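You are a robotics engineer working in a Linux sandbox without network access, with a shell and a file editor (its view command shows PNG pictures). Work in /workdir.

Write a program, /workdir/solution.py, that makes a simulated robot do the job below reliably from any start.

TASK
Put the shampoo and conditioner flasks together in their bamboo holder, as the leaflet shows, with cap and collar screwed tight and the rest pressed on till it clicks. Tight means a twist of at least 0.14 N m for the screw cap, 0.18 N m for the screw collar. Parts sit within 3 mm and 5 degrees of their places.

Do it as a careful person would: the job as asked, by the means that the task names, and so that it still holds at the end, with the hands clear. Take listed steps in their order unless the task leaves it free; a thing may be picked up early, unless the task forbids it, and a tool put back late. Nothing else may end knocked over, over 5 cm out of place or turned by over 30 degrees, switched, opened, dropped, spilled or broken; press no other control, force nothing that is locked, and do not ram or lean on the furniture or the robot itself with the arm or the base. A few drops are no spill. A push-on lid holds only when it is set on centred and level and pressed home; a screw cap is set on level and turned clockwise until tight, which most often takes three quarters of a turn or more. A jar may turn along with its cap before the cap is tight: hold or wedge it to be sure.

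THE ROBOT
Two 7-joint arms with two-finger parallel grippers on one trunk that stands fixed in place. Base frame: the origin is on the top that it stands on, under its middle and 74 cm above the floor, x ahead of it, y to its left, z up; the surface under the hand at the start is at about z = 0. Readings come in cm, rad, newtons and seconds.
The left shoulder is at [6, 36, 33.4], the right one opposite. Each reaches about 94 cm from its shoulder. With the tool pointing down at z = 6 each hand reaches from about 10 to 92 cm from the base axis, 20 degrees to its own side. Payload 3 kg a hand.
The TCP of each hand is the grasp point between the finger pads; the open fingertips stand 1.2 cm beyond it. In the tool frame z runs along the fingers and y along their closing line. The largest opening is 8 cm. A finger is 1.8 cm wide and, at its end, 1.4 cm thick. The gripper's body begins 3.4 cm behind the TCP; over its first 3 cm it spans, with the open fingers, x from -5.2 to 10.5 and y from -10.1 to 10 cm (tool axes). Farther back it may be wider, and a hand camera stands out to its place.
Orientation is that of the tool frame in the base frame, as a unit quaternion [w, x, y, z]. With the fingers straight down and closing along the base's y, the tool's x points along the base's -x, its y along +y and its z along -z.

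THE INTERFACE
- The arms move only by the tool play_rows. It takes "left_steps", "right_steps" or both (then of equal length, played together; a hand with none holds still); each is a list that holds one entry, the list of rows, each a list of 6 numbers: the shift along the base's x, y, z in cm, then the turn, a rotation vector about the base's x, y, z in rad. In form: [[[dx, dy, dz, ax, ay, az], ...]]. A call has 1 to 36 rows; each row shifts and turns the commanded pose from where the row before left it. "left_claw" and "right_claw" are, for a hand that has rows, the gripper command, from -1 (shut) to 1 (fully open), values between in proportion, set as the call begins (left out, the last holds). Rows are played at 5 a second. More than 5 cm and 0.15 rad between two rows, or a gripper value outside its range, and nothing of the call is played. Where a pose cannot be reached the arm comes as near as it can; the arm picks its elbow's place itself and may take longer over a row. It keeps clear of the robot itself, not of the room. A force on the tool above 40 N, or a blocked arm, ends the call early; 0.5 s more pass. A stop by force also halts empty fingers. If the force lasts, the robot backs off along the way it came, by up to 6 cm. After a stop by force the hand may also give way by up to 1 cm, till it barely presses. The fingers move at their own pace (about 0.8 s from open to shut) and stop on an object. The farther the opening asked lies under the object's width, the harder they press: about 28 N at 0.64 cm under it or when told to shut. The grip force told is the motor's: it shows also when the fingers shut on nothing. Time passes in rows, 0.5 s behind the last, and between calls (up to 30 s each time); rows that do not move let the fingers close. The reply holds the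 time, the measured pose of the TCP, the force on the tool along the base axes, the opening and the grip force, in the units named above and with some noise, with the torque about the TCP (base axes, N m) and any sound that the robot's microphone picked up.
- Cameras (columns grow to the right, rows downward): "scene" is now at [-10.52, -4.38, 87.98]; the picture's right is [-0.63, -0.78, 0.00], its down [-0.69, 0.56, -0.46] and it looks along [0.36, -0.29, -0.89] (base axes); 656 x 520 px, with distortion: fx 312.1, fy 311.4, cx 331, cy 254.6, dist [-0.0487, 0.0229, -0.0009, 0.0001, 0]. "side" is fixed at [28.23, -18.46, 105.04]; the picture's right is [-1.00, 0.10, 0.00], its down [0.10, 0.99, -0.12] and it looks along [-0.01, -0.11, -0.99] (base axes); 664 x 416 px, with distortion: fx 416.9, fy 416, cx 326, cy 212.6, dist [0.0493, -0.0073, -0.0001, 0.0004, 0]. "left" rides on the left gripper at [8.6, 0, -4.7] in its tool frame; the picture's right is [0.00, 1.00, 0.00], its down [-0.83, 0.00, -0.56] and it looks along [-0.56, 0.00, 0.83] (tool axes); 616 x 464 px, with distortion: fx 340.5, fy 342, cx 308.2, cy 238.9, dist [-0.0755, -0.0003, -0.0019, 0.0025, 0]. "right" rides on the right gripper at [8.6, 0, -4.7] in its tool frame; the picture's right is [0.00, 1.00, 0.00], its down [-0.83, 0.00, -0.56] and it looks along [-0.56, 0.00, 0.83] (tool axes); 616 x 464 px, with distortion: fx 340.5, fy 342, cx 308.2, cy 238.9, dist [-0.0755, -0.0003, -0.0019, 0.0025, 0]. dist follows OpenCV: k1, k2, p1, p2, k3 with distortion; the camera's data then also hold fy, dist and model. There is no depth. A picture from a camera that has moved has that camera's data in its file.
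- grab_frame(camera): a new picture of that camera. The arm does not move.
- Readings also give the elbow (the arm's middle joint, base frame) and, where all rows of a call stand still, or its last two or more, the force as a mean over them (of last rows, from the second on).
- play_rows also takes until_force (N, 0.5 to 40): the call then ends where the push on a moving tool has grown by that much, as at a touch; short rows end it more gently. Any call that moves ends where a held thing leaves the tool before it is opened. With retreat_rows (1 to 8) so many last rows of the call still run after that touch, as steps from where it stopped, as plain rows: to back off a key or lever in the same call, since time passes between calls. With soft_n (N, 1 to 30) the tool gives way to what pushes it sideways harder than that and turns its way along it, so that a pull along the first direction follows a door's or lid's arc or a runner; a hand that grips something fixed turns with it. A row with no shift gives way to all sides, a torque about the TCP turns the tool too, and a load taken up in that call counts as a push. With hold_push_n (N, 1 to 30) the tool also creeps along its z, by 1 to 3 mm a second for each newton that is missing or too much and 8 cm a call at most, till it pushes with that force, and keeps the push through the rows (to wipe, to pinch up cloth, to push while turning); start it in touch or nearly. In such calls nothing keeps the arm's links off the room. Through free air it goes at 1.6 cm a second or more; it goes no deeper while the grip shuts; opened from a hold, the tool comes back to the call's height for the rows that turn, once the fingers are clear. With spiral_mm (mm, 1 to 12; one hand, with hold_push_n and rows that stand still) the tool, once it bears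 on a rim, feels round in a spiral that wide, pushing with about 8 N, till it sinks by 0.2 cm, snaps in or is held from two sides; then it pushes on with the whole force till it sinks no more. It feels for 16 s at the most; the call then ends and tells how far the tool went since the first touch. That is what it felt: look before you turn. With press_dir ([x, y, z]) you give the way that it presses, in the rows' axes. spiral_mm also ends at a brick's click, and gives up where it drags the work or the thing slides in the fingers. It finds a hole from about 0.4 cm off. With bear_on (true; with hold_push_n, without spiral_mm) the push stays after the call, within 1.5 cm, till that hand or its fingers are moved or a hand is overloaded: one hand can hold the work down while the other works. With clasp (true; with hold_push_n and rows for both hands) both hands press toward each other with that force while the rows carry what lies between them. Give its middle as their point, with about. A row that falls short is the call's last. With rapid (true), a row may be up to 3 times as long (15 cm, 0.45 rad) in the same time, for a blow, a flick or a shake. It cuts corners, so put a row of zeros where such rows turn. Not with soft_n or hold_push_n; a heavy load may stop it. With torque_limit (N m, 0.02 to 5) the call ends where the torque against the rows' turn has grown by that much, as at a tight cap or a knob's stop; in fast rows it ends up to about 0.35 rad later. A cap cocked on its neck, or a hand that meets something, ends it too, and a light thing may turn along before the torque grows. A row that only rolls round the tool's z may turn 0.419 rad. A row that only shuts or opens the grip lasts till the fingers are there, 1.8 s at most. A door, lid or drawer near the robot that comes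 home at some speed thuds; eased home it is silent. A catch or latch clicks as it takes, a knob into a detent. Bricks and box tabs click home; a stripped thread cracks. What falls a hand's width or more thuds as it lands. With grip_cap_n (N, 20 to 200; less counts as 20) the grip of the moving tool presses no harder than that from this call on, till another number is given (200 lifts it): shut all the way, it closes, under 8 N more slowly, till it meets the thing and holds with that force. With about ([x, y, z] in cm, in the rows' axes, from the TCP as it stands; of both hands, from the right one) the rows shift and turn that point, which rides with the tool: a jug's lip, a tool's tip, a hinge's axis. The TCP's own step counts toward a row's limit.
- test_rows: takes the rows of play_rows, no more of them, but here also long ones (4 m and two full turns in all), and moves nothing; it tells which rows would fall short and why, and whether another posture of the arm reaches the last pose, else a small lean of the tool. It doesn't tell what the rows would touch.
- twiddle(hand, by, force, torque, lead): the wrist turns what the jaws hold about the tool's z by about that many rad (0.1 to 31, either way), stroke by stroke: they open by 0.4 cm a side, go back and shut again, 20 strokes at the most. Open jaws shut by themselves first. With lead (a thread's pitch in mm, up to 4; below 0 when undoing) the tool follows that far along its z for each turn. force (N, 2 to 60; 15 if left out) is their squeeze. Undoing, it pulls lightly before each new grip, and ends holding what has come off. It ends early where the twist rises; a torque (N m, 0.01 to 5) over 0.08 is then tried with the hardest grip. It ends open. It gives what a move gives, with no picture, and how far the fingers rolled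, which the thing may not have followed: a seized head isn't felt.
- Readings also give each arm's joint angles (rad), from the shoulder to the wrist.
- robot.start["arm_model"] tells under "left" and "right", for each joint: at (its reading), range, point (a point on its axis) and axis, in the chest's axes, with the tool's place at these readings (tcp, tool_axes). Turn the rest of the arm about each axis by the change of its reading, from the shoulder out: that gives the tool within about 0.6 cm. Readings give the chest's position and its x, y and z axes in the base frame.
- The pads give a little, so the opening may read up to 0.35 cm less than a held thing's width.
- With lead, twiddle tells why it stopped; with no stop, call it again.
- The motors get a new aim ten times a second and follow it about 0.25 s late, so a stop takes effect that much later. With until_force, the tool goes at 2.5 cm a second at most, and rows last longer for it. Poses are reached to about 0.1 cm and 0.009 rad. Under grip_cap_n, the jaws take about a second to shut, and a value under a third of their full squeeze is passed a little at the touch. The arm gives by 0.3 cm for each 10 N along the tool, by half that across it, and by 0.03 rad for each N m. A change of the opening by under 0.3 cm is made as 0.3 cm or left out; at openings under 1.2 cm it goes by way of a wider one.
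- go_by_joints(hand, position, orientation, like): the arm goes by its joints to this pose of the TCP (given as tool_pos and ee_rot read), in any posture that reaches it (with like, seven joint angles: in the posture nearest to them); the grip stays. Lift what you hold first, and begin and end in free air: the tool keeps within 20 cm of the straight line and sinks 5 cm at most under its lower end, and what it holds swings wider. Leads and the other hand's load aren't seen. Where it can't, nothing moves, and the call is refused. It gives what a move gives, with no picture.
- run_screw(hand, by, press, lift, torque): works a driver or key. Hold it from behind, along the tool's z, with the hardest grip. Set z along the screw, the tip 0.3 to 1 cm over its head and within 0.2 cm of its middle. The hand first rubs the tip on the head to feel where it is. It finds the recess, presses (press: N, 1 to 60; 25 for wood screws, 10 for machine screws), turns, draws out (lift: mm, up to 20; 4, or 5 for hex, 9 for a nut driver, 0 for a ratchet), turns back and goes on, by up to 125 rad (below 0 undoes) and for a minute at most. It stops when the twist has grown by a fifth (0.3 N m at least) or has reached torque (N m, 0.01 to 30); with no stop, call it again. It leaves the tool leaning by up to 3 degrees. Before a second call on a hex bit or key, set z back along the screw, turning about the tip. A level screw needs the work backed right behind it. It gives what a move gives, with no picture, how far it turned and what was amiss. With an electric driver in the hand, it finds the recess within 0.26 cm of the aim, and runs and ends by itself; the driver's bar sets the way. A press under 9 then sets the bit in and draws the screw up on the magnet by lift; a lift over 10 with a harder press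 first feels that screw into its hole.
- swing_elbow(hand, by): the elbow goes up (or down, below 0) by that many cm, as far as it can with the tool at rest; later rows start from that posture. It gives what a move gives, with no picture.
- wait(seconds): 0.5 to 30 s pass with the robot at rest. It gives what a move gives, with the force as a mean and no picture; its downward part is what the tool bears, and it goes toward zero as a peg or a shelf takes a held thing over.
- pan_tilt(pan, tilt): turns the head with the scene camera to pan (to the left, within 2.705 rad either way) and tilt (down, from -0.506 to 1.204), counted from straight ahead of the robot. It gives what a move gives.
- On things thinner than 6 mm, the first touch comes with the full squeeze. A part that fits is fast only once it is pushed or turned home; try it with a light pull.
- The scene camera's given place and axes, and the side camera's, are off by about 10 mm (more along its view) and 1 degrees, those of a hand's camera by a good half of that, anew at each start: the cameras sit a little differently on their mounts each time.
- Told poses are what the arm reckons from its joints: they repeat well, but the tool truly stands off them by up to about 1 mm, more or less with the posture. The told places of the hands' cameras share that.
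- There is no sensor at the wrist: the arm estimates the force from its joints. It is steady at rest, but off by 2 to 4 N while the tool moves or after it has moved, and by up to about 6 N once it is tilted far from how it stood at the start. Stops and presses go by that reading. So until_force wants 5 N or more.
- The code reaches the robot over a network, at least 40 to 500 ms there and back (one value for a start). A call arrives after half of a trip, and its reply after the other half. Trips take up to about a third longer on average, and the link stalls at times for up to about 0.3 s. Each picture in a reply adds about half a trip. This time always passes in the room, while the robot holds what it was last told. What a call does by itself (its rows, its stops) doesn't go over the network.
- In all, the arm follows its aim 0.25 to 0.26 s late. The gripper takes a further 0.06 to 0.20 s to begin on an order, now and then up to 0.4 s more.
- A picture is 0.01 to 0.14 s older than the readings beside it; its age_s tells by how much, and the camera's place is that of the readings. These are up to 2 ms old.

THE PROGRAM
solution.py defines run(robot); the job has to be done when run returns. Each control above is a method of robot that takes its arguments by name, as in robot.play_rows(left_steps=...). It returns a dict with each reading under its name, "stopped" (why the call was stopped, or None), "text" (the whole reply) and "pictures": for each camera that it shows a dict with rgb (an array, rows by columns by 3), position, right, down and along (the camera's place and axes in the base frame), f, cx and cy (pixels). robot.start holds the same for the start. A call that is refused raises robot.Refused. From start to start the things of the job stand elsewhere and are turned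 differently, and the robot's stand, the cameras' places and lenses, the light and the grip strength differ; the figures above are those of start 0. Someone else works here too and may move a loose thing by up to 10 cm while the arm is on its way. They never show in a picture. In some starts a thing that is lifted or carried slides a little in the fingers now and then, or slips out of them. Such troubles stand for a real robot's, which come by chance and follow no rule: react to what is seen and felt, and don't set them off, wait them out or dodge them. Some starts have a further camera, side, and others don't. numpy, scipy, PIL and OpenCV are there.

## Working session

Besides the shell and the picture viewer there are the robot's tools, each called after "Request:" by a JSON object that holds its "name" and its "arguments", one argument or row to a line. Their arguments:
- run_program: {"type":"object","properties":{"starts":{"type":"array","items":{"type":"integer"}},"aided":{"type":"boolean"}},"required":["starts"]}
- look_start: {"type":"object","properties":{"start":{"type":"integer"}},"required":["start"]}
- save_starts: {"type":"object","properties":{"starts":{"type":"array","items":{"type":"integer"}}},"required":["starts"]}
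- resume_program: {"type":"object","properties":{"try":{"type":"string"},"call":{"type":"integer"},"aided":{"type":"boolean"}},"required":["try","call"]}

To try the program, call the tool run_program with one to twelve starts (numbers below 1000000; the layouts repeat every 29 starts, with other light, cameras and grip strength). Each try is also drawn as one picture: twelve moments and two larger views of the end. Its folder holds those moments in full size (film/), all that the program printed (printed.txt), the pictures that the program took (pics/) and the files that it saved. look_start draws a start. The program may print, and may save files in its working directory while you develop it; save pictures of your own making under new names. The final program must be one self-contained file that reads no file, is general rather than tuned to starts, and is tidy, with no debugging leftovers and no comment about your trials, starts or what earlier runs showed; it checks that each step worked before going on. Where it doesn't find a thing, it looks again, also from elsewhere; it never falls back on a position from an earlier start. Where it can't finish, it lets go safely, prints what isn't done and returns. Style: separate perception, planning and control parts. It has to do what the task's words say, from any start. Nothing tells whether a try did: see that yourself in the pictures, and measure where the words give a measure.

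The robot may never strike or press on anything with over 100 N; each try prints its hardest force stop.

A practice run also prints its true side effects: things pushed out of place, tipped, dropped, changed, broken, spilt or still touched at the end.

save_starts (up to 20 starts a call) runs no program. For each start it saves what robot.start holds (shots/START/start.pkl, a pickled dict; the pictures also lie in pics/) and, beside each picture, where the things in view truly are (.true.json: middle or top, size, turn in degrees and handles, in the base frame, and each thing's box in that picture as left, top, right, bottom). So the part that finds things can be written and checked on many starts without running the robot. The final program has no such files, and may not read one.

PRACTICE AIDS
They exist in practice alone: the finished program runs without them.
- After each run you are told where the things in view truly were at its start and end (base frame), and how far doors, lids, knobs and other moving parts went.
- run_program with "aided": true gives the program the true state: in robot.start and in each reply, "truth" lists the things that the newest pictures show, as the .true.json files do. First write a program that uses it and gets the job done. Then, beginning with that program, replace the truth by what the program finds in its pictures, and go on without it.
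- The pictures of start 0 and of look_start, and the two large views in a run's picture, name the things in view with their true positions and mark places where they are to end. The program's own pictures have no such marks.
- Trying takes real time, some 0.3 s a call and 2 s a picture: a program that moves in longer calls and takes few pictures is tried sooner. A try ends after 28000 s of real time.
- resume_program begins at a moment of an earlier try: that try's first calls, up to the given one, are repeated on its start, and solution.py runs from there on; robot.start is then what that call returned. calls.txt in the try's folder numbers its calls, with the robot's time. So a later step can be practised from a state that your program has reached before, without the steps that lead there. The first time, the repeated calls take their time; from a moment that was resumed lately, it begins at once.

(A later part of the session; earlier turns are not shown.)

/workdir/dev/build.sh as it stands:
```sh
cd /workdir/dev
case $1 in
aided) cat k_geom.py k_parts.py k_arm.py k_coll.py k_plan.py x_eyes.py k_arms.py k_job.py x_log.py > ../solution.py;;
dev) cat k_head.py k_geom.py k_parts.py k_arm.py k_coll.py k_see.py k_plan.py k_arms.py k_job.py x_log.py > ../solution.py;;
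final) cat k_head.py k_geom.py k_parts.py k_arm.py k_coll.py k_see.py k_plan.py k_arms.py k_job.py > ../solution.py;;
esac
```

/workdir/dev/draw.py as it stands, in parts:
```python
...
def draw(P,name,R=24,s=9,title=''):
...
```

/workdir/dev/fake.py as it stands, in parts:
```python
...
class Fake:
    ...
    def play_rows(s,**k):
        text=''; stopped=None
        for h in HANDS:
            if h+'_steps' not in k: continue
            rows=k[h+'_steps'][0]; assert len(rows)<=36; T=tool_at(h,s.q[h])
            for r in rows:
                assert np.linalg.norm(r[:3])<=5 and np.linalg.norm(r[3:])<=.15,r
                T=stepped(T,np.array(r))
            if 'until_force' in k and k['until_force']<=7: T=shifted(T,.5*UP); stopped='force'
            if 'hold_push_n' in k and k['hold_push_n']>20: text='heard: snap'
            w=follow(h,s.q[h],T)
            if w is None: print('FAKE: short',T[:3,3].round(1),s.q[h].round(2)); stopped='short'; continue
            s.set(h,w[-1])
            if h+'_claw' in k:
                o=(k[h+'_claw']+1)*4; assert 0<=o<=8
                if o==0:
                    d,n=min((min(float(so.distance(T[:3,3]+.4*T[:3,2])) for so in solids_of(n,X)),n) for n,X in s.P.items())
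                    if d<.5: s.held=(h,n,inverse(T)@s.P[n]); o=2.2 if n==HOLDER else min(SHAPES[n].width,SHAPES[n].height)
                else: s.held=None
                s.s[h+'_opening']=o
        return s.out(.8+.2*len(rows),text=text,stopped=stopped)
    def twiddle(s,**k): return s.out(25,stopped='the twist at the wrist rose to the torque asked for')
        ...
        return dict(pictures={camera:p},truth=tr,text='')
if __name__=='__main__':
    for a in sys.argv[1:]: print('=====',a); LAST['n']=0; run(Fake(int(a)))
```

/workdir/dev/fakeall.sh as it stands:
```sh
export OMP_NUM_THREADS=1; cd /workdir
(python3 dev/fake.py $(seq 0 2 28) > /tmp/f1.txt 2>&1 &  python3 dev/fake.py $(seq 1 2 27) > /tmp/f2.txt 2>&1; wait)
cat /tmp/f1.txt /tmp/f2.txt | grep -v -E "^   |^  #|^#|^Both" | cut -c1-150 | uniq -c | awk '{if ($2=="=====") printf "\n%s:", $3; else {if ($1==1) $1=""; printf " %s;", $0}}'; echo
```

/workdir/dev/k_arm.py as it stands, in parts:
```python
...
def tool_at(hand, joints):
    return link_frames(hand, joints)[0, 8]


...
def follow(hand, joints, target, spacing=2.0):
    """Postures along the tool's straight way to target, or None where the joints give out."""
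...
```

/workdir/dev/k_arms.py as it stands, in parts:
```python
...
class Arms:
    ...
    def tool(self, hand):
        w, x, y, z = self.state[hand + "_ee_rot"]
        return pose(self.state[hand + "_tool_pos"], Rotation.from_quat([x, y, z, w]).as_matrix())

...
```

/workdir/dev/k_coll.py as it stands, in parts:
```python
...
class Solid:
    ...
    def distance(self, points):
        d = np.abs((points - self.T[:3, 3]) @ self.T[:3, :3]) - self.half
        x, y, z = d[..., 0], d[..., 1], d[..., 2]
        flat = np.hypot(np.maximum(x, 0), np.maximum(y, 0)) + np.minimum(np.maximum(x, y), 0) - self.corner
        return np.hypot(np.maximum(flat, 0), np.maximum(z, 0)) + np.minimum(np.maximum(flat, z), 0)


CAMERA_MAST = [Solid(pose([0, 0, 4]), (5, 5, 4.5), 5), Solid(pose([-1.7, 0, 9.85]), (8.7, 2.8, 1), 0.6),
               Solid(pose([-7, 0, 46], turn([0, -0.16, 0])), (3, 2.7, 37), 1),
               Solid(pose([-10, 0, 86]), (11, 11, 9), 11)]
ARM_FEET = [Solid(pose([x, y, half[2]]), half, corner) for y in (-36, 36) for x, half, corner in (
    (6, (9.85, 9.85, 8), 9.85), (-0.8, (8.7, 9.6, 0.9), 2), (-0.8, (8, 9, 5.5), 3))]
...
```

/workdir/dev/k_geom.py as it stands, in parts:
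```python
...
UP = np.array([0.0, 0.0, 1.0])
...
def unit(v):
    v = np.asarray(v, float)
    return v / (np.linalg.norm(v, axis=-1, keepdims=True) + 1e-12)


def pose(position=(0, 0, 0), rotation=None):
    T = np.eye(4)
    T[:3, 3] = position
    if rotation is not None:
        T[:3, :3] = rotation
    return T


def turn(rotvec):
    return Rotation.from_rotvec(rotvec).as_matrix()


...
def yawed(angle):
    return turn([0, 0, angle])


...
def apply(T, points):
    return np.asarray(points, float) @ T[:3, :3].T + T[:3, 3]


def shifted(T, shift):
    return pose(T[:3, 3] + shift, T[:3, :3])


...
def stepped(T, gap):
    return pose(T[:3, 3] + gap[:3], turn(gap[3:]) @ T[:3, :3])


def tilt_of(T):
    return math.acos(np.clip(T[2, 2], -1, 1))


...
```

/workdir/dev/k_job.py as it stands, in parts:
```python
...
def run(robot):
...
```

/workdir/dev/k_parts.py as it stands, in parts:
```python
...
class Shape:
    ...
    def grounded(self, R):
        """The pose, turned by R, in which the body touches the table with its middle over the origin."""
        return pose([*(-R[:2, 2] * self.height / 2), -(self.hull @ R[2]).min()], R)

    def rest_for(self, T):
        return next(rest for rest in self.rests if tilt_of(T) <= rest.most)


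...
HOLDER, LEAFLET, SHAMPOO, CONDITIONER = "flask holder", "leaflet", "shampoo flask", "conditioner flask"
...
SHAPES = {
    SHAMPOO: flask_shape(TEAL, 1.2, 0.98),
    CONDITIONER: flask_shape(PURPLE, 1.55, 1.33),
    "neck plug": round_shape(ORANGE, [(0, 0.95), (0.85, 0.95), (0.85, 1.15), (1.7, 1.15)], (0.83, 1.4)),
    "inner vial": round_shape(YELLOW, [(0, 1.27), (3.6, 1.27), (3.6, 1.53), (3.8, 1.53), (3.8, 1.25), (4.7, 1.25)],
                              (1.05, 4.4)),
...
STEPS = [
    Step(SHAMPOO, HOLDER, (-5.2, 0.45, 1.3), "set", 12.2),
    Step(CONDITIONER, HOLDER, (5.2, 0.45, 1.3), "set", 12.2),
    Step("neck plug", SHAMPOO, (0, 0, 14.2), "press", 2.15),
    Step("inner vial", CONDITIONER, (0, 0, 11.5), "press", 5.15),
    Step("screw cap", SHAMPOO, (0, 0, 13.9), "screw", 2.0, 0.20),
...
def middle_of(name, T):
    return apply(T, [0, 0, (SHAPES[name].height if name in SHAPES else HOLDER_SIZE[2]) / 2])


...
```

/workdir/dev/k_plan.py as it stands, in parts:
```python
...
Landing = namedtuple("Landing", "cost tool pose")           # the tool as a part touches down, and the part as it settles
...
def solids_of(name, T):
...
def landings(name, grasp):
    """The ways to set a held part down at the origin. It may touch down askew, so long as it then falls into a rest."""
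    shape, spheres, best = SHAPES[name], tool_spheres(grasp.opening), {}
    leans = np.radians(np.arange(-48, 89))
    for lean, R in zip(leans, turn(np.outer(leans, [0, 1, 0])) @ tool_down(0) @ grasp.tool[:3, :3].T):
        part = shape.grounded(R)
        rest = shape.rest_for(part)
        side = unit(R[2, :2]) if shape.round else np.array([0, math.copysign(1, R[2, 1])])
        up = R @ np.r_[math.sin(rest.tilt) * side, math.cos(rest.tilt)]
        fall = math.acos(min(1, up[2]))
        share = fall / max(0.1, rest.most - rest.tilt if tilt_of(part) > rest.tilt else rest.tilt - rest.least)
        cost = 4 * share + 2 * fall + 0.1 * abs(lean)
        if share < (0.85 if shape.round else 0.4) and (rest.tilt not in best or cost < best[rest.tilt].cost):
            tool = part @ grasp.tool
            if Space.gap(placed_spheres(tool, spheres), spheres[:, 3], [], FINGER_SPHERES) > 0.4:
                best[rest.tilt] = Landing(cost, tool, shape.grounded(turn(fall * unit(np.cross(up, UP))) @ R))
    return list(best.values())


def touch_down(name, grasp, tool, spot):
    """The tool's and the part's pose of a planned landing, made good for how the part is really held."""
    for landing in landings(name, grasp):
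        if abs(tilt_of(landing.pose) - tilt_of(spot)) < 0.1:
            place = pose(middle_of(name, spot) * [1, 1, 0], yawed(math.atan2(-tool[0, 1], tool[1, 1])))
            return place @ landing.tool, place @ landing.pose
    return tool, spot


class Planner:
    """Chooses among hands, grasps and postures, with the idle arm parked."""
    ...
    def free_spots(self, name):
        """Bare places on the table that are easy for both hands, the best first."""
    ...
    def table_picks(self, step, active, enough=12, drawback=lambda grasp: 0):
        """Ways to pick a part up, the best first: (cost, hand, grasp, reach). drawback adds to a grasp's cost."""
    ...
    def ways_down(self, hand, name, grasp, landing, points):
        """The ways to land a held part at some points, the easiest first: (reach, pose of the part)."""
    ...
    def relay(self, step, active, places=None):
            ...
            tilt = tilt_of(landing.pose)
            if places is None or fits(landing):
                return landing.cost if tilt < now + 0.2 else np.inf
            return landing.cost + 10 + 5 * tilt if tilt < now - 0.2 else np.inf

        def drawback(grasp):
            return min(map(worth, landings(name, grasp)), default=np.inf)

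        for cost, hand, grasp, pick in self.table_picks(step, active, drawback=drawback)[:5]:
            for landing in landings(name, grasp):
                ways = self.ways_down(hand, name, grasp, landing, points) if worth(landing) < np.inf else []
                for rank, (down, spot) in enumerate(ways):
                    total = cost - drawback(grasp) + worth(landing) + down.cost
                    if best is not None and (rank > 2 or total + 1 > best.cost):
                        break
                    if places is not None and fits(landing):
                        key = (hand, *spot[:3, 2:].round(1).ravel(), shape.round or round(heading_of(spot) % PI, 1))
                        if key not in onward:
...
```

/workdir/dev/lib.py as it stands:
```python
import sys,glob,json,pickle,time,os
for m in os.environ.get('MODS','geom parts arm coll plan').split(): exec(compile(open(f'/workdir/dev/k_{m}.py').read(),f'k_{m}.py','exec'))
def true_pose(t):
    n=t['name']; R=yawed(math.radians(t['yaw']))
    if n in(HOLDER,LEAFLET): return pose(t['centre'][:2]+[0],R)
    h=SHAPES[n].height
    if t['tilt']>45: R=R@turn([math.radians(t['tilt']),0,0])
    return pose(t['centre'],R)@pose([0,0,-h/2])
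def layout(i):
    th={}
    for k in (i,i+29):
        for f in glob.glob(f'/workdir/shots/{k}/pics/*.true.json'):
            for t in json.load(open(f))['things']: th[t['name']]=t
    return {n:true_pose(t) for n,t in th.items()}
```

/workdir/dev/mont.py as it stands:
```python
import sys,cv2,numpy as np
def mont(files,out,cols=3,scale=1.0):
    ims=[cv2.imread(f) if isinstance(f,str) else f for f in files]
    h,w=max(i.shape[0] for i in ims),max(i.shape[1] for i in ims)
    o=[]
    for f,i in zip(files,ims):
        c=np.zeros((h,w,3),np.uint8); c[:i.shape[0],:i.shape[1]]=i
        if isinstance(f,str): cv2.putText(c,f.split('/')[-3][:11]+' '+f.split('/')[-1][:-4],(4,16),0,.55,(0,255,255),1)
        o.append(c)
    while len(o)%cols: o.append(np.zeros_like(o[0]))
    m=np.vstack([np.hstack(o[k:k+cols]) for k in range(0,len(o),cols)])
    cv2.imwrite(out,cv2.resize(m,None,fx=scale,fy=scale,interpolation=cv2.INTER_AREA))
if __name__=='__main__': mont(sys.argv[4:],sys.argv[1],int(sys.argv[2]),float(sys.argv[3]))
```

```bash
cd /workdir && python3 - <<'EOF'
s=open('dev/fake.py').read()
s=s.replace("        s.q={h:","""        if os.environ.get('TUMBLE'):
            rg=np.random.default_rng(n+int(os.environ['TUMBLE']))
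            for k in rg.permutation(10)[:3]:
                m=STEPS[k].name; sh=SHAPES[m]; r=sh.rests[1+rg.integers(len(sh.rests)-1)] if k>1 else sh.rests[1]
                for _ in range(50):
                    T=pose(middle_of(m,s.P[m])*[1,1,0],yawed(rg.uniform(0,7)))@r.pose; pts=apply(T,sh.hull)
                    if min(so.distance(pts).min() for so in [x for o,X in s.P.items() if o!=m for x in solids_of(o,X)]+CAMERA_MAST+ARM_FEET)>.3: s.P[m]=T; print('TUMBLED',m,round(math.degrees(r.tilt))); break
        s.q={h:""")
s=s.replace("                else: s.held=None\n","""                else:
                    if s.held and s.held[1]!=HOLDER:
                        m=s.held[1]; X=s.P[m]; sh=SHAPES[m]
                        if apply(X,sh.hull)[:,2].min()<1:
                            r=sh.rest_for(X); R=X[:3,:3]; side=unit(R[2,:2]) if sh.round else np.array([0,math.copysign(1,R[2,1])])
                            up=R@np.r_[math.sin(r.tilt)*side,math.cos(r.tilt)]; f=math.acos(min(1,up[2]))
                            s.P[m]=pose(middle_of(m,X)*[1,1,0])@sh.grounded(turn(f*unit(np.cross(up,UP)))@R)
                            if f>.05 or r.tilt>0: print(f'FELL {math.degrees(f):.0f}->{math.degrees(r.tilt):.0f}')
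                    s.held=None
""")
s=s.replace("k['until_force']<=7: T=shifted(T,.5*UP)","k['until_force']<=7: T=shifted(T,(.3 if k['until_force']==6 else .5)*UP)")
s=s.replace("w=follow(h,s.q[h],T)\n","""w=[s.q[h]]; X=tool_at(h,s.q[h])
            for r in rows[:-1]:
                X=stepped(X,np.array(r)); w=w if w is None else follow(h,w[-1],X)
            w=w if w is None else follow(h,w[-1],T)
""")
open('dev/fake.py','w').write(s)
EOF
sed -i 's/out(.8+.2/out(.8+.2/' dev/fake.py; TUMBLE=1 timeout 570 bash dev/fakeall.sh
```

```text
0:  TUMBLED tall flask top 90;  TUMBLED screw cap 180;  TUMBLED oval compartment 90;  FELL 0->180;  FELL 8->90;  FELL 21->0;       2 FELL 0->90;  cpu 48 robot time 734.6;
2:  TUMBLED short flask top 90;  TUMBLED screw collar 90;  TUMBLED shampoo flask 89;  FELL 22->0;  FELL 0->90;  cpu 38 robot time 609.2;
4:  TUMBLED oval compartment 90;  TUMBLED screw collar 90;  TUMBLED conditioner flask 89;  FELL 12->0;  cpu 27 robot time 557.2;
6:  TUMBLED tall flask top 180;  TUMBLED shampoo flask 89;  TUMBLED oval compartment 90;  FELL 7->90;  cpu 25 robot time 597.8;
8:  TUMBLED oval compartment 180;  TUMBLED neck plug 180;  TUMBLED nozzle insert 64;  FELL 35->77;  FELL 29->0;  FAKE: short [22.3 -7.1 15.2] [ 0.15 0.18 0.71 2.87 -0.72 0.18 -1.78];  FELL 43->0;  FELL 8->90;       2 FELL 0->90;  cpu 36 robot time 808.0;
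10:  TUMBLED tall flask top 180;  TUMBLED nozzle insert 64;  TUMBLED screw collar 180;  FELL 6->90;  FELL 51->0;  FELL 3->90;  cpu 17 robot time 682.8;
12:  TUMBLED screw collar 90;  TUMBLED conditioner flask 89;  TUMBLED nozzle insert 180;  FELL 2->123;  FELL 9->64;  FELL 19->0;  FELL 17->0;       2 FELL 0->90;  cpu 23 robot time 747.2;
14:  TUMBLED nozzle insert 64;  TUMBLED inner vial 86;  TUMBLED screw collar 90;  FAKE: short [22.3 7.1 12.2] [ 0.34 0.32 0.45 2.78 -1.1 0.16 -1.98];  FELL 3->0;  FELL 30->0;  FELL 18->0;  FELL 0->90;  cpu 22 robot time 629.3;
16:  TUMBLED screw cap 90;  TUMBLED shampoo flask 89;  TUMBLED conditioner flask 89;  FELL 0->89;  FELL 31->0;  cpu 24 robot time 616.0;
18:  TUMBLED nozzle insert 64;  TUMBLED oval compartment 180;  TUMBLED shampoo flask 89;  FELL 0->89;  Stopped: there is no way to bring the nozzle insert to its seat.;  Not done: nozzle insert, screw collar, oval compartment, tall flask top, short flask top;  cpu 67 robot time 409.7;
20:  TUMBLED conditioner flask 89;  TUMBLED shampoo flask 89;  TUMBLED screw cap 180;  FELL 20->90;  FELL 21->0;  FELL 0->90;  cpu 40 robot time 744.8;
22:  TUMBLED inner vial 180;  TUMBLED screw collar 180;  TUMBLED neck plug 77;  FELL 23->86;  FELL 6->90;  FELL 12->0;  cpu 30 robot time 708.0;
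24:  TUMBLED inner vial 180;  TUMBLED screw collar 90;  TUMBLED shampoo flask 89;  FELL 0->89;  FELL 23->86;  FELL 12->0;  cpu 30 robot time 777.0;
26:  TUMBLED tall flask top 90;  TUMBLED shampoo flask 89;  TUMBLED conditioner flask 89;  FELL 0->90;  cpu 21 robot time 609.6;
28:  TUMBLED inner vial 86;  TUMBLED tall flask top 90;  TUMBLED oval compartment 90;  FELL 0->89;  cpu 32 robot time 684.6;
1:  TUMBLED neck plug 180;  TUMBLED shampoo flask 89;  TUMBLED oval compartment 90;  FELL 0->89;  FELL 24->77;  FELL 0->90;  cpu 38 robot time 678.4;
3:  TUMBLED conditioner flask 89;  TUMBLED shampoo flask 89;  TUMBLED oval compartment 90;       2 FELL 0->89;  FELL 0->90;  cpu 54 robot time 776.5;
5:  TUMBLED neck plug 180;  TUMBLED screw collar 180;  TUMBLED inner vial 180;  FELL 25->77;  FELL 17->0;  FELL 12->86;      23 FELL 0->86;  Stopped: the inner vial could not be fitted.;  Not done: inner vial, screw cap, nozzle insert, screw collar, oval compartment, tall flask top, short flask top;  cpu 109 robot time 716.7;
7:  TUMBLED shampoo flask 89;  TUMBLED oval compartment 180;  TUMBLED inner vial 86;  FELL 19->0;  FELL 4->90;  cpu 21 robot time 715.0;
9:  TUMBLED conditioner flask 89;  TUMBLED inner vial 86;  TUMBLED neck plug 180;  FELL 0->89;  FELL 36->77;  FELL 3->0;  FELL 0->90;  cpu 34 robot time 783.3;
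11:  TUMBLED oval compartment 90;  TUMBLED conditioner flask 89;  TUMBLED nozzle insert 64;       2 FELL 0->90;  cpu 48 robot time 734.0;
13:  TUMBLED oval compartment 180;  TUMBLED screw cap 90;  TUMBLED short flask top 180;  FELL 0->180;  FELL 43->0;  FELL 8->90;  FELL 0->90;  FELL 10->90;  cpu 27 robot time 673.4;
15:  TUMBLED tall flask top 180;  TUMBLED shampoo flask 89;  TUMBLED nozzle insert 180;  FELL 0->123;  FELL 14->64;  FELL 30->0;  FELL 0->90;  FELL 7->90;  cpu 36 robot time 763.0;
17:  TUMBLED neck plug 180;  TUMBLED tall flask top 180;  TUMBLED screw cap 180;  FELL 24->77;  FELL 29->0;  FELL 9->90;  FELL 39->0;  FELL 12->90;  cpu 31 robot time 755.7;
19:  TUMBLED tall flask top 180;  TUMBLED oval compartment 180;  TUMBLED screw cap 180;  FELL 20->90;  FELL 43->0;  FELL 14->90;  FELL 3->90;  cpu 20 robot time 659.7;
21:  TUMBLED nozzle insert 64;  TUMBLED conditioner flask 89;  TUMBLED inner vial 180;  FELL 0->89;  FELL 12->86;  FELL 16->0;  FELL 0->90;  cpu 37 robot time 794.2;
23:  TUMBLED screw cap 90;  TUMBLED shampoo flask 89;  TUMBLED nozzle insert 64;  FELL 0->89;  FELL 43->0;  FELL 0->90;  cpu 31 robot time 700.3;
25:  TUMBLED neck plug 180;  TUMBLED short flask top 180;  TUMBLED nozzle insert 64;  FELL 25->77;  FELL 29->0;  FELL 0->90;  FELL 4->90;  cpu 21 robot time 668.6;
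27:  TUMBLED short flask top 90;  TUMBLED nozzle insert 180;  TUMBLED inner vial 180;  FELL 12->86;  FELL 8->0;  FELL 0->123;  FELL 2->64;  FAKE: short [26.5 -6.9 11.9] [ 1.82 0.5 -0.54 2.56 2.11 0.06 -1.27];  cpu 32 robot time 740.3;
```

```bash
cd /workdir && sed -i 's/cost = 4 \* share + 2 \* fall + 0.1 \* abs(lean)/cost = 12 * share ** 2 + 2 * fall + 0.1 * abs(lean)/' dev/k_plan.py; awk '/===== 5/,/===== 7/' /tmp/f2.txt | grep -E "carry_out|FELL" | sed -n 9,18p | cut -c1-150;  awk '/===== 18/,/===== 20/' /tmp/f1.txt | grep -E "carry_out|FELL" | tail -4 | cut -c1-150; cat > /tmp/t2.py <<'EOF'
import sys; sys.argv=['x']
exec(open('/workdir/dev/fake.py').read().replace("if __name__=='__main__':","if 0:"))
np.set_printoptions(precision=2,suppress=True,linewidth=160)
tr=Planner.make_way
def make_way(self,step,active):
    if step.name!=os.environ['P'] or len(self.world.bases)<2: return tr(self,step,active)
    T=self.world.poses[step.name]; print(T); print(self.free_spots(step.name))
    for c,h,g,p in self.table_picks(step,active,40): print(round(c,1),h,round(math.degrees(math.asin(p.tool[2,0]))),[(round(l.cost,1),round(math.degrees(tilt_of(l.pose))),len(self.ways_down(h,step.name,g,l,self.free_spots(step.name)))) for l in landings(step.name,g)])
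    exec(open('/workdir/dev/draw.py').read().split('\n',2)[2].split('if __name__')[0],globals())
    cv2.imwrite('/tmp/m%s.png'%os.environ['N'],draw(self,step.name,35,8))
    sys.exit()
Planner.make_way=make_way
run(Fake(int(os.environ['N'])))
EOF
export OMP_NUM_THREADS=1 TUMBLE=1; (P="inner vial" N=5 python3 /tmp/t2.py | grep -v "#\|^   " | tail -32 >/tmp/a.txt & P="nozzle insert" N=18 python3 /tmp/t2.py | grep -v "#\|^   "| tail -20 > /tmp/b.txt; wait); cat /tmp/a.txt /tmp/b.txt; python3 dev/mont.py /tmp/m1.png 2 1 /tmp/./m5.png /tmp/./m18.png
```

```text
#128 t=219.0 carry_out inner vial left cost 24.7 lean 27 at [ 18.2 -29.6   2.9] spot [24.8 18.   1.3]
FELL 12->86
#152 t=257.1 carry_out inner vial right cost 2.4 lean 15 at [26.2 20.4  2. ] spot [26.  17.7  1.3]
FELL 0->86
#172 t=288.8 carry_out inner vial right cost 0.9 lean 0 at [26. 20.  2.] spot [26.  17.7  1.3]
FELL 0->86
#188 t=308.3 carry_out inner vial right cost 0.9 lean 0 at [26. 20.  2.] spot [26.  17.7  1.3]
FELL 0->86
#204 t=327.3 carry_out inner vial right cost 0.9 lean 0 at [26. 20.  2.] spot [26.  17.7  1.3]
FELL 0->86
#132 t=241.8 carry_out inner vial right cost 3.8 lean 0 at [33.9 19.5  5.2] spot [28.  2.  0.]
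#150 t=266.7 carry_out inner vial left cost 2.5 lean 0 at [28.   2.   5.2] spot None
#174 t=309.8 carry_out screw cap right cost 7.6 lean 27 at [16.7 27.   1.8] spot [24. -2.  0.]
#197 t=347.7 carry_out screw cap right cost 0.9 lean 0 at [24. -2.  2.] spot None
3.1 right 15 [(np.float64(0.0), 86, 29)]
3.1 right -15 [(np.float64(0.0), 86, 23), (np.float64(4.6), 0, 0)]
3.1 right 0 [(np.float64(0.0), 86, 33)]
3.2 right 15 [(np.float64(0.0), 86, 27)]
3.2 right -15 [(np.float64(0.0), 86, 20), (np.float64(5.1), 180, 0)]
3.2 right -27 [(np.float64(0.0), 86, 8), (np.float64(0.1), 0, 0)]
3.3 right 0 [(np.float64(0.0), 86, 33)]
3.6 right 0 [(np.float64(0.0), 86, 26)]
3.6 right 15 [(np.float64(0.0), 86, 27)]
3.8 left 0 [(np.float64(0.0), 86, 33)]
3.8 right -15 [(np.float64(0.0), 86, 23), (np.float64(9.0), 180, 0)]
3.9 right 27 [(np.float64(0.0), 86, 18)]
3.9 left 48 [(np.float64(1.9), 180, 2), (np.float64(0.1), 86, 1)]
3.9 right 15 [(np.float64(0.0), 86, 28)]
3.9 right -27 [(np.float64(0.0), 86, 9), (np.float64(0.7), 0, 0)]
4.0 right -15 [(np.float64(0.0), 86, 18), (np.float64(2.0), 180, 0)]
4.4 left 0 [(np.float64(0.0), 86, 35)]
4.4 right 27 [(np.float64(0.0), 86, 22)]
4.5 left 0 [(np.float64(0.0), 86, 31), (np.float64(6.3), 0, 0)]
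4.6 right -27 [(np.float64(0.0), 86, 9), (np.float64(2.7), 180, 0)]
4.8 right 27 [(np.float64(0.0), 86, 15)]
5.1 left 0 [(np.float64(0.0), 86, 35)]
5.2 left 0 [(np.float64(0.0), 86, 31)]
5.3 left 0 [(np.float64(0.0), 86, 33)]
5.3 left 42 [(np.float64(4.5), 180, 2), (np.float64(0.1), 86, 4)]
5.4 right 42 [(np.float64(4.5), 180, 3), (np.float64(0.1), 86, 4)]
5.4 left 42 [(np.float64(2.7), 180, 1), (np.float64(0.1), 86, 2)]
6.1 right 42 [(np.float64(2.7), 180, 1), (np.float64(0.1), 86, 3)]
6.8 right 48 [(np.float64(1.9), 180, 3), (np.float64(0.1), 86, 2)]
7.1 left -15 [(np.float64(0.0), 86, 17), (np.float64(5.1), 180, 0)]
7.4 left -15 [(np.float64(0.0), 86, 18), (np.float64(9.0), 180, 1)]
cpu 27 robot time 257.1
TUMBLED nozzle insert 64
TUMBLED oval compartment 180
TUMBLED shampoo flask 89
FELL 0->89
[[-0.57 -0.36  0.74 46.06]
 [ 0.82 -0.25  0.52 12.08]
 [ 0.    0.9   0.44  0.9 ]
 [ 0.    0.    0.    1.  ]]
[array([24., -2.,  0.]), array([44., 16.,  0.]), array([16., -4.,  0.]), array([ 24., -10.,   0.])]
cpu 64 robot time 406.4
```

```bash
cd /workdir && python3 - <<'EOF'
s=open('dev/k_plan.py').read()
s=s.replace('''        cost = 12 * share ** 2 + 2 * fall + 0.1 * abs(lean)
        if share < (0.85 if shape.round else 0.4) and (rest.tilt not in best or cost < best[rest.tilt].cost):''','''        cost, kind = 12 * share ** 2 + 2 * fall + max(0, lean - 0.85) * 5, (rest.tilt, lean > 0.85)
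        if share < (0.85 if shape.round else 0.4) and (kind not in best or cost < best[kind].cost):''')
s=s.replace("best[rest.tilt] = Landing(","best[kind] = Landing(")
s=s.replace('''    for landing in landings(name, grasp):
        if abs(tilt_of(landing.pose) - tilt_of(spot)) < 0.1:
''','''    for landing in sorted(landings(name, grasp), key=lambda landing: landing.cost):
        if abs(tilt_of(landing.pose) - tilt_of(spot)) < 0.1 and abs(math.asin(landing.tool[2, 0]) - math.asin(tool[2, 0])) < 0.2:
''')
s=s.replace('''        for cost, hand, grasp, pick in self.table_picks(step, active, drawback=drawback)[:5]:
''','''        for tried, (cost, hand, grasp, pick) in enumerate(self.table_picks(step, active, 16, drawback)):
            if best is not None and tried > 4:
                break
''')
open('dev/k_plan.py','w').write(s)
s=open('dev/k_plan.py').read()
EOF
export OMP_NUM_THREADS=1; (TUMBLE=1 python3 dev/fake.py 5 10 > /tmp/a.txt &  python3 dev/fake.py 0 28 > /tmp/b.txt; wait); grep -v -h "^#\|^  " /tmp/a.txt /tmp/b.txt; bash dev/build.sh aided
```

```text
===== 5
TUMBLED neck plug 180
TUMBLED screw collar 180
TUMBLED inner vial 180
FELL 25->77
FELL 11->0
FELL 12->86
FELL 0->86
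FELL 5->0
FELL 0->180
FELL 9->90
FELL 18->0
FELL 0->90
Both flasks are put together in their holder.
cpu 27 robot time 775.2
===== 10
TUMBLED tall flask top 180
TUMBLED nozzle insert 64
TUMBLED screw collar 180
FELL 6->90
FELL 39->0
FELL 7->90
Both flasks are put together in their holder.
cpu 21 robot time 708.1
===== 0
FELL 0->90
Both flasks are put together in their holder.
cpu 27 robot time 625.1
===== 28
FELL 0->89
Both flasks are put together in their holder.
cpu 34 robot time 653.1
```

Request:
{"name": "run_program", "arguments": {
  "starts": [11,28,4,15],
  "aided": true
}}

```text
start 11: the program ran to its end; ended at 326 s after 153 calls; force stops 0; side effects: none; picture: runs/014_start11/film.png
truly, at the start (base frame, cm): flask holder middle [24.8, -40.7, 2.1], turned 48.0 degrees; shampoo flask middle [26.0, -15.9, 7.6], turned 116.0 degrees; conditioner flask middle [48.3, -45.8, 7.6], turned -85.0 degrees; inner vial middle [65.7, -38.0, 2.4], turned 116.0 degrees; neck plug middle [31.9, 0.9, 0.9], turned -17.0 degrees; screw cap middle [36.4, -7.8, 1.2], turned -33.0 degrees; oval compartment middle [16.0, -2.0, 2.1], turned 156.0 degrees; short flask top middle [45.0, -14.0, 1.2], turned -2.0 degrees; nozzle insert middle [30.2, -51.1, 1.0], turned -57.0 degrees; screw collar middle [37.7, -21.5, 0.9], turned -12.0 degrees; tall flask top middle [43.0, -29.0, 2.1], turned 151.0 degrees; leaflet middle [56.1, 0.8, 13.3], turned -39.0 degrees
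truly, at the end (base frame, cm): flask holder middle [26.8, -35.2, 2.1], turned 48.0 degrees; shampoo flask middle [26.0, -15.9, 7.6], turned 116.0 degrees; conditioner flask middle [48.3, -45.8, 7.6], turned -85.0 degrees; inner vial middle [65.7, -38.0, 2.4], turned 116.0 degrees; neck plug middle [31.9, 0.9, 0.9], turned -17.0 degrees; screw cap middle [36.4, -7.8, 1.2], turned -33.0 degrees; oval compartment middle [16.0, -2.0, 2.1], turned 156.0 degrees; short flask top middle [45.0, -14.0, 1.2], turned -2.0 degrees; nozzle insert middle [30.2, -51.1, 1.0], turned -57.0 degrees; screw collar middle [37.7, -21.5, 0.9], turned -12.0 degrees; tall flask top middle [28.1, -6.0, 2.1], turned -180.0 degrees
] F=[1.4, 4.4, 1.2] o=4.34 stopped in row 9 TOUCH 
#76 t=156.6 carry_out flask holder left cost 0.7 lean 14 at [ 26.7 -35.2   3.4] spot [ 29. -32.   0.]
  #81 play_rows left {'until_force': 14.0} t=175.6 p=[26.55, -35.15, 3.33] F=[-0.1, 0.7, 1.2] o=5.63  
shampoo flask: the flask holder is not in the grip as it should be
#86 t=180.6 carry_out flask holder left cost 0.7 lean 14 at [ 26.7 -35.2   3.4] spot [ 29. -32.   0.]
  #91 play_rows left {'until_force': 14.0} t=196.9 p=[26.6, -35.2, 3.39] F=[-0.4, 0.0, 0.0] o=5.66  
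shampoo flask: the flask holder is not in the grip as it should be
#96 t=201.6 carry_out flask holder left cost 0.7 lean 14 at [ 26.7 -35.1   3.4] spot [ 29.  -31.9   0. ]
  #101 play_rows left {'until_force': 14.0} t=217.7 p=[26.57, -35.1, 3.32] F=[-0.5, 0.3, 1.5] o=5.66  
shampoo flask: the flask holder is not in the grip as it should be
#105 t=221.6 carry_out flask holder left cost 0.8 lean 14 at [ 26.6 -35.1   3.4] spot [ 28.9 -31.9   0. ]
  #110 play_rows left {'until_force': 14.0} t=237.5 p=[26.49, -35.1, 3.3] F=[-0.4, 0.0, 2.4] o=5.63  
shampoo flask: the flask holder is not in the grip as it should be
#115 t=242.7 carry_out flask holder left cost 0.8 lean 14 at [ 26.6 -35.    3.4] spot [ 28.9 -31.8   0. ]
  #120 play_rows left {'until_force': 14.0} t=258.7 p=[26.61, -35.0, 3.39] F=[-0.7, 0.2, 2.7] o=5.66  
shampoo flask: the flask holder is not in the grip as it should be
#124 t=262.6 carry_out flask holder left cost 0.8 lean 14 at [ 26.6 -35.    3.4] spot [ 28.9 -31.8   0. ]
  #129 play_rows left {'until_force': 14.0} t=277.9 p=[26.55, -34.9, 3.26] F=[0.1, 0.5, 1.6] o=5.66  
shampoo flask: the flask holder is not in the grip as it should be
#134 t=283.0 carry_out flask holder left cost 0.8 lean 14 at [ 26.6 -35.    3.4] spot [ 28.9 -31.8   0. ]
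  #139 play_rows left {'until_force': 14.0} t=298.4 p=[26.44, -34.94, 3.26] F=[0.8, -0.1, 2.6] o=5.66  
shampoo flask: the flask holder is not in the grip as it should be
#143 t=302.9 carry_out flask holder left cost 0.8 lean 14 at [ 26.5 -35.    3.4] spot [ 28.8 -31.8   0. ]
  #148 play_rows left {'until_force': 14.0} t=318.4 p=[26.54, -35.0, 3.45] F=[0.3, -0.2, 2.1] o=5.63  
shampoo flask: the flask holder is not in the grip as it should be
Stopped: the shampoo flask could not be fitted.
#152 t=322.4 withdraw 
Not done: shampoo flask, conditioner flask, neck plug, inner vial, screw cap, nozzle insert, screw collar, oval compartment, tall flask top, short flask top
cpu 130 robot time 326.2

start 28: the program ran to its end; ended at 619 s after 336 calls; force stops 0; side effects: none; picture: runs/014_start28/film.png
truly, at the start (base frame, cm): flask holder middle [33.9, -18.5, 2.1], turned -149.0 degrees; shampoo flask middle [24.5, -32.2, 2.0], turned -75.0 degrees; conditioner flask middle [26.1, -37.4, 7.6], turned 20.0 degrees; inner vial middle [44.8, -44.8, 2.4], turned -114.0 degrees; neck plug middle [32.8, -4.2, 0.9], turned 31.0 degrees; screw cap middle [12.3, 5.0, 1.2], turned -99.0 degrees; oval compartment middle [25.7, 5.8, 2.1], turned 174.0 degrees; short flask top middle [21.9, -4.3, 1.2], turned 135.0 degrees; nozzle insert middle [52.1, -22.2, 1.0], turned -66.0 degrees; screw collar middle [22.0, -27.5, 0.9], turned 41.0 degrees; tall flask top middle [66.2, -29.5, 2.1], turned 72.0 degrees; leaflet middle [52.4, 1.8, 13.3], turned -43.0 degrees
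truly, at the end (base frame, cm): flask holder middle [33.9, -18.5, 2.1], turned -149.0 degrees; shampoo flask middle [38.5, -16.2, 9.4], turned 30.0 degrees; conditioner flask middle [44.1, -32.0, 7.6], turned 90.0 degrees; inner vial middle [44.8, -44.8, 2.4], turned -114.0 degrees; neck plug middle [32.8, -4.2, 0.9], turned 31.0 degrees; screw cap middle [12.3, 5.0, 1.2], turned -99.0 degrees; oval compartment middle [25.7, 5.8, 2.1], turned 174.0 degrees; short flask top middle [21.9, -4.3, 1.2], turned 135.0 degrees; nozzle insert middle [52.1, -22.2, 1.0], turned -66.0 degrees; screw collar middle [22.0, -27.5, 0.9], turned 41.0 degrees; tall flask top middle [66.2, -29.5, 2.1], turned 72.0 degrees
] o=6.31  
   in hand shampoo flask [0.02 0.05 0.17] 180 0
  #291 play_rows right {'until_force': 7.0} t=547.4 p=[38.54, -16.11, 14.46] F=[0.1, -0.2, 4.1] o=6.31 stopped in row 12 TOUCH 
  #292 play_rows right {'hold_push_n': 10, 'spiral_mm': 4} t=564.6 p=[38.33, -16.0, 13.92] F=[3.2, 4.7, 10.1] o=6.31  ['the right tool went since the first touch: [-0.18, 0.13, -0.53]']
#294 t=567.2 confirm shampoo flask
   on seat shampoo flask [-0.16  0.12 15.65] 179 31.0 [1.8, 17.0]
#295 t=567.2 press_again shampoo flask
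  #301 play_rows right {'until_force': 7.0} t=575.7 p=[38.57, -16.14, 18.18] F=[0.4, 0.6, 1.3] o=0.0 stopped in row 5 TOUCH 
  #302 play_rows right {'hold_push_n': 30.0} t=577.3 p=[38.62, -16.14, 18.17] F=[-9.6, -3.1, 31.7] o=0.0  
  #303 play_rows right {'until_force': 5} t=578.7 p=[38.62, -16.15, 18.18] F=[1.1, 1.1, 2.3] o=0.0 stopped in row 4 TOUCH 
   on seat shampoo flask [-0.16  0.12 15.65] 179 31.0 [1.8, 17.0]
#306 t=581.4 press_again shampoo flask
  #311 play_rows right {'until_force': 7.0} t=587.1 p=[38.6, -16.19, 18.21] F=[0.0, -0.4, 1.3] o=0.0 stopped in row 5 TOUCH 
  #312 play_rows right {'hold_push_n': 30.0} t=588.7 p=[38.62, -16.19, 18.19] F=[-7.0, -5.0, 31.1] o=0.0  
  #313 play_rows right {'until_force': 5} t=590.3 p=[38.62, -16.18, 18.19] F=[-0.4, -0.2, 3.1] o=0.0 stopped in row 5 TOUCH 
   on seat shampoo flask [-0.16  0.12 15.65] 179 31.0 [1.8, 17.0]
#316 t=593.5 press_again shampoo flask
  #321 play_rows right {'until_force': 7.0} t=598.8 p=[38.68, -16.18, 18.19] F=[0.3, -0.5, 0.5] o=0.0 stopped in row 6 TOUCH 
  #322 play_rows right {'hold_push_n': 30.0} t=600.4 p=[38.71, -16.14, 18.15] F=[-5.0, -4.4, 28.4] o=0.0  
  #323 play_rows right {'until_force': 5} t=601.9 p=[38.7, -16.15, 18.17] F=[0.7, -0.1, 2.9] o=0.0 stopped in row 5 TOUCH 
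   on seat shampoo flask [-0.16  0.12 15.65] 179 31.0 [1.8, 17.0]
#326 t=604.6 press_again shampoo flask
  #331 play_rows right {'until_force': 7.0} t=610.3 p=[38.68, -16.17, 18.19] F=[1.7, 0.8, 2.1] o=0.0 stopped in row 6 TOUCH 
  #332 play_rows right {'hold_push_n': 30.0} t=611.8 p=[38.68, -16.13, 18.16] F=[-5.5, -4.5, 31.6] o=0.0  
  #333 play_rows right {'until_force': 5} t=613.6 p=[38.61, -16.17, 18.17] F=[1.6, 0.1, 2.0] o=0.0 stopped in row 6 TOUCH 
Stopped: the shampoo flask does not go home.
#335 t=616.2 withdraw 
Not done: shampoo flask, conditioner flask, neck plug, inner vial, screw cap, nozzle insert, screw collar, oval compartment, tall flask top, short flask top
cpu 39 robot time 618.9

start 4: the program ran to its end; ended at 643 s after 317 calls; force stops 0; side effects: none; picture: runs/014_start4/film.png
truly, at the start (base frame, cm): flask holder middle [45.7, 35.1, 2.1], turned 48.0 degrees; shampoo flask middle [17.8, 29.0, 7.6], turned 70.0 degrees; conditioner flask middle [28.1, 14.8, 7.6], turned 37.0 degrees; inner vial middle [19.1, 16.7, 2.4], turned 136.0 degrees; neck plug middle [46.7, 54.5, 0.9], turned -174.0 degrees; screw cap middle [65.3, 37.0, 1.2], turned -150.0 degrees; oval compartment middle [43.3, 15.6, 2.1], turned 10.0 degrees; short flask top middle [31.9, 50.3, 1.2], turned 88.0 degrees; nozzle insert middle [23.1, 6.1, 1.0], turned 17.0 degrees; screw collar middle [24.9, -13.6, 0.9], turned 54.0 degrees; tall flask top middle [28.2, -0.2, 2.1], turned 47.0 degrees; leaflet middle [59.4, 6.2, 13.3], turned -142.0 degrees
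truly, at the end (base frame, cm): flask holder middle [45.7, 35.1, 2.1], turned 48.0 degrees; shampoo flask middle [42.0, 31.5, 8.9], turned 49.0 degrees; conditioner flask middle [48.9, 39.2, 8.9], turned -130.0 degrees; inner vial middle [48.9, 39.2, 15.1], turned -78.0 degrees; neck plug middle [42.0, 31.5, 16.4], turned 19.0 degrees; screw cap middle [42.0, 31.5, 16.4], turned -146.0 degrees; oval compartment middle [42.0, 31.5, 16.8], turned -131.0 degrees; short flask top middle [42.0, 31.5, 19.3], turned 49.0 degrees; nozzle insert middle [48.9, 39.2, 17.9], turned -164.0 degrees; screw collar middle [48.9, 39.2, 16.0], turned 134.0 degrees; tall flask top middle [48.9, 39.2, 17.3], turned -129.0 degrees
iddle left {'by': 15} t=508.4 p=[48.93, 39.25, 16.66] F=[-0.2, -0.8, -1.6] o=5.54 the twist at the wrist rose to the torque asked for ['fingers rolled: 12.392', 'strokes: 7']
#233 t=509.9 confirm screw collar
   on seat screw collar [ 0.   0.  -0.1] 0 132.0 [15.2, 16.9]
#234 t=509.9 carry_out oval compartment left cost 3.0 lean 25 at [43.3 15.5  2.1] spot None
  #239 play_rows left {'until_force': 14.0} t=517.8 p=[43.32, 15.48, 2.09] F=[-1.0, -0.8, 0.0] o=8.01  
#243 t=522.8 fit oval compartment
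   in hand oval compartment [ 0.06  0.01 -0.01] 0 0
  #253 play_rows left {'until_force': 7.0} t=543.3 p=[42.01, 31.52, 16.98] F=[-3.4, 0.4, -1.6] o=6.75 stopped in row 16 TOUCH ['heard: snap']
  #254 play_rows left {'hold_push_n': 30.0} t=545.0 p=[42.12, 31.47, 16.9] F=[-6.8, -1.0, 30.2] o=6.75  
#256 t=548.4 confirm oval compartment
   on seat oval compartment [0.1 0.  0. ] 0 -131.0 [14.1, 19.5]
#257 t=548.4 carry_out tall flask top left cost 3.9 lean 25 at [28.9 -0.9  2.1] spot None
  #264 play_rows left {'until_force': 14.0} t=558.8 p=[28.91, -0.85, 2.11] F=[-1.0, -1.5, -0.6] o=7.94  
tall flask top: things have moved about the tall flask top
#266 t=560.4 carry_out tall flask top left cost 3.3 lean 25 at [20.9  4.2  2.1] spot None
  #271 play_rows left {'until_force': 14.0} t=567.0 p=[20.95, 4.2, 2.09] F=[-1.2, -1.1, -0.8] o=7.94  
#275 t=571.8 fit tall flask top
   in hand tall flask top [-0.01 -0.03 -0.  ] 0 0
  #288 play_rows left {'until_force': 7.0} t=598.6 p=[48.88, 39.28, 18.49] F=[-2.5, -0.2, 0.6] o=6.75 stopped in row 20 TOUCH 
  #289 play_rows left {'hold_push_n': 30.0} t=600.3 p=[49.01, 39.23, 18.39] F=[-6.9, -1.2, 29.4] o=6.75  ['heard: snap']
#291 t=603.9 confirm tall flask top
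   on seat tall flask top [0. 0. 0.] 0 -129.0 [14.1, 20.5]
#292 t=603.9 carry_out short flask top left cost 3.1 lean 35 at [31.9 50.3  1.7] spot None
  #299 play_rows left {'until_force': 14.0} t=614.6 p=[31.89, 50.27, 1.71] F=[-0.4, -0.5, -1.6] o=7.96  
#303 t=619.4 fit short flask top
   in hand short flask top [-0.01  0.   -0.02] 0 0
  #312 play_rows left {'until_force': 7.0} t=635.4 p=[42.14, 31.48, 19.94] F=[-1.6, -1.2, -0.3] o=6.75 stopped in row 10 TOUCH 
  #313 play_rows left {'hold_push_n': 30.0} t=637.1 p=[42.31, 31.36, 19.79] F=[-5.7, -2.2, 31.4] o=6.75  ['heard: snap']
#315 t=640.5 confirm short flask top
   on seat short flask top [-0.1   0.   -0.05] 0 49.0 [18.1, 20.5]
#316 t=640.5 withdraw 
Both flasks are put together in their holder.
cpu 17 robot time 643.2

start 15: the program ran to its end; ended at 1122 s after 607 calls; force stops 0; side effects: none; picture: runs/014_start15/film.png
truly, at the start (base frame, cm): flask holder middle [24.5, -14.5, 2.1], turned -46.0 degrees; shampoo flask middle [25.5, 1.0, 7.6], turned 150.0 degrees; conditioner flask middle [45.3, -33.0, 7.6], turned -70.0 degrees; inner vial middle [35.5, -6.8, 2.4], turned -56.0 degrees; neck plug middle [20.3, 8.4, 0.9], turned 130.0 degrees; screw cap middle [19.1, 14.2, 1.2], turned 178.0 degrees; oval compartment middle [11.0, -23.6, 2.1], turned -39.0 degrees; short flask top middle [20.7, -25.8, 1.2], turned 52.0 degrees; nozzle insert middle [62.3, -31.2, 1.0], turned -116.0 degrees; screw collar middle [18.4, -39.2, 0.9], turned -50.0 degrees; tall flask top middle [42.6, -16.0, 2.1], turned 147.0 degrees; leaflet middle [53.0, 4.6, 13.3], turned -39.0 degrees
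truly, at the end (base frame, cm): flask holder middle [24.5, -14.5, 2.1], turned -46.0 degrees; shampoo flask middle [21.2, -10.5, 8.9], turned 135.0 degrees; conditioner flask middle [28.4, -17.9, 8.9], turned 135.0 degrees; inner vial middle [28.4, -17.9, 15.1], turned -54.0 degrees; neck plug middle [21.2, -10.5, 16.4], turned -59.0 degrees; screw cap middle [21.2, -10.5, 16.4], turned -110.0 degrees; oval compartment middle [21.2, -10.5, 16.8], turned -43.0 degrees; short flask top middle [21.2, -10.5, 19.3], turned 136.0 degrees; nozzle insert middle [28.4, -17.9, 17.9], turned -152.0 degrees; screw collar middle [28.4, -17.9, 16.0], turned -68.0 degrees; tall flask top middle [28.4, -17.9, 17.3], turned -45.0 degrees
ght cost 9.1 lean 35 at [28.3 -0.6  3.3] spot [19.4 10.3  2.1]
   subject not in truth oval compartment
  #508 play_rows right {'until_force': 14.0} t=966.5 p=[28.3, -0.53, 3.33] F=[1.3, 1.6, 0.5] o=7.97  
   subject not in truth oval compartment
#512 t=970.6 put_down 
   in hand oval compartment [-0.21  0.    0.05] 110 103
  #521 play_rows right {'until_force': 6.0} t=985.9 p=[18.25, 8.45, 3.11] F=[1.3, -0.7, -1.0] o=6.77 stopped in row 6 TOUCH 
#524 t=988.2 carry_out oval compartment right cost 4.1 lean 25 at [18.6  9.1  2.1] spot None
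  #531 play_rows right {'until_force': 14.0} t=998.8 p=[18.54, 9.06, 2.13] F=[1.1, 0.3, -1.0] o=7.97  
#535 t=1003.0 fit oval compartment
   in hand oval compartment [0.02 0.02 0.07] 1 0
  #551 play_rows right {'until_force': 7.0} t=1032.8 p=[21.26, -10.37, 17.13] F=[1.4, -2.5, 1.2] o=6.78 stopped in row 16 TOUCH 
  #552 play_rows right {'hold_push_n': 30.0} t=1034.4 p=[21.3, -10.29, 16.96] F=[0.9, -4.4, 31.9] o=6.78  ['heard: snap']
#554 t=1037.5 confirm oval compartment
   on seat oval compartment [0. 0. 0.] 0 -43.0 [14.1, 19.5]
#555 t=1037.5 carry_out tall flask top right cost 2.7 lean 25 at [ 43.1 -15.2   2.1] spot None
  #561 play_rows right {'until_force': 14.0} t=1047.7 p=[43.05, -15.18, 2.14] F=[0.5, 0.5, -0.8] o=7.97  
#565 t=1051.9 fit tall flask top
   in hand tall flask top [-0.11  0.01 -0.03] 0 0
  #573 play_rows right {'until_force': 7.0} t=1068.5 p=[28.42, -17.97, 18.33] F=[-0.4, 0.0, 3.0] o=6.77 stopped in row 20 TOUCH 
  #574 play_rows right {'hold_push_n': 30.0} t=1070.1 p=[28.45, -17.92, 18.2] F=[-1.6, -2.4, 28.3] o=6.77  ['heard: snap']
#576 t=1073.1 confirm tall flask top
   on seat tall flask top [0.  0.1 0. ] 0 -45.0 [14.1, 20.5]
#577 t=1073.1 carry_out short flask top left cost 1.7 lean 0 at [ 53.9 -22.    1.7] spot None
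  #585 play_rows left {'until_force': 14.0} t=1090.8 p=[53.89, -22.04, 1.54] F=[-1.4, -0.4, 2.0] o=5.7  
#589 t=1095.0 fit short flask top
   in hand short flask top [-0.08  0.04 -0.15] 0 0
   in hand short flask top [-0.05  0.02 -0.  ] 0 0
  #602 play_rows left {'until_force': 7.0} t=1114.7 p=[21.11, -10.53, 19.81] F=[-1.0, 0.0, 2.5] o=4.17 stopped in row 10 TOUCH 
  #603 play_rows left {'hold_push_n': 30.0} t=1116.4 p=[21.14, -10.7, 19.66] F=[-2.4, 3.1, 28.4] o=4.17  ['heard: snap']
#605 t=1119.6 confirm short flask top
   on seat short flask top [ 0.    0.   -0.05] 0 136.0 [18.1, 20.5]
#606 t=1119.6 withdraw 
Both flasks are put together in their holder.
cpu 45 robot time 1122.3
```

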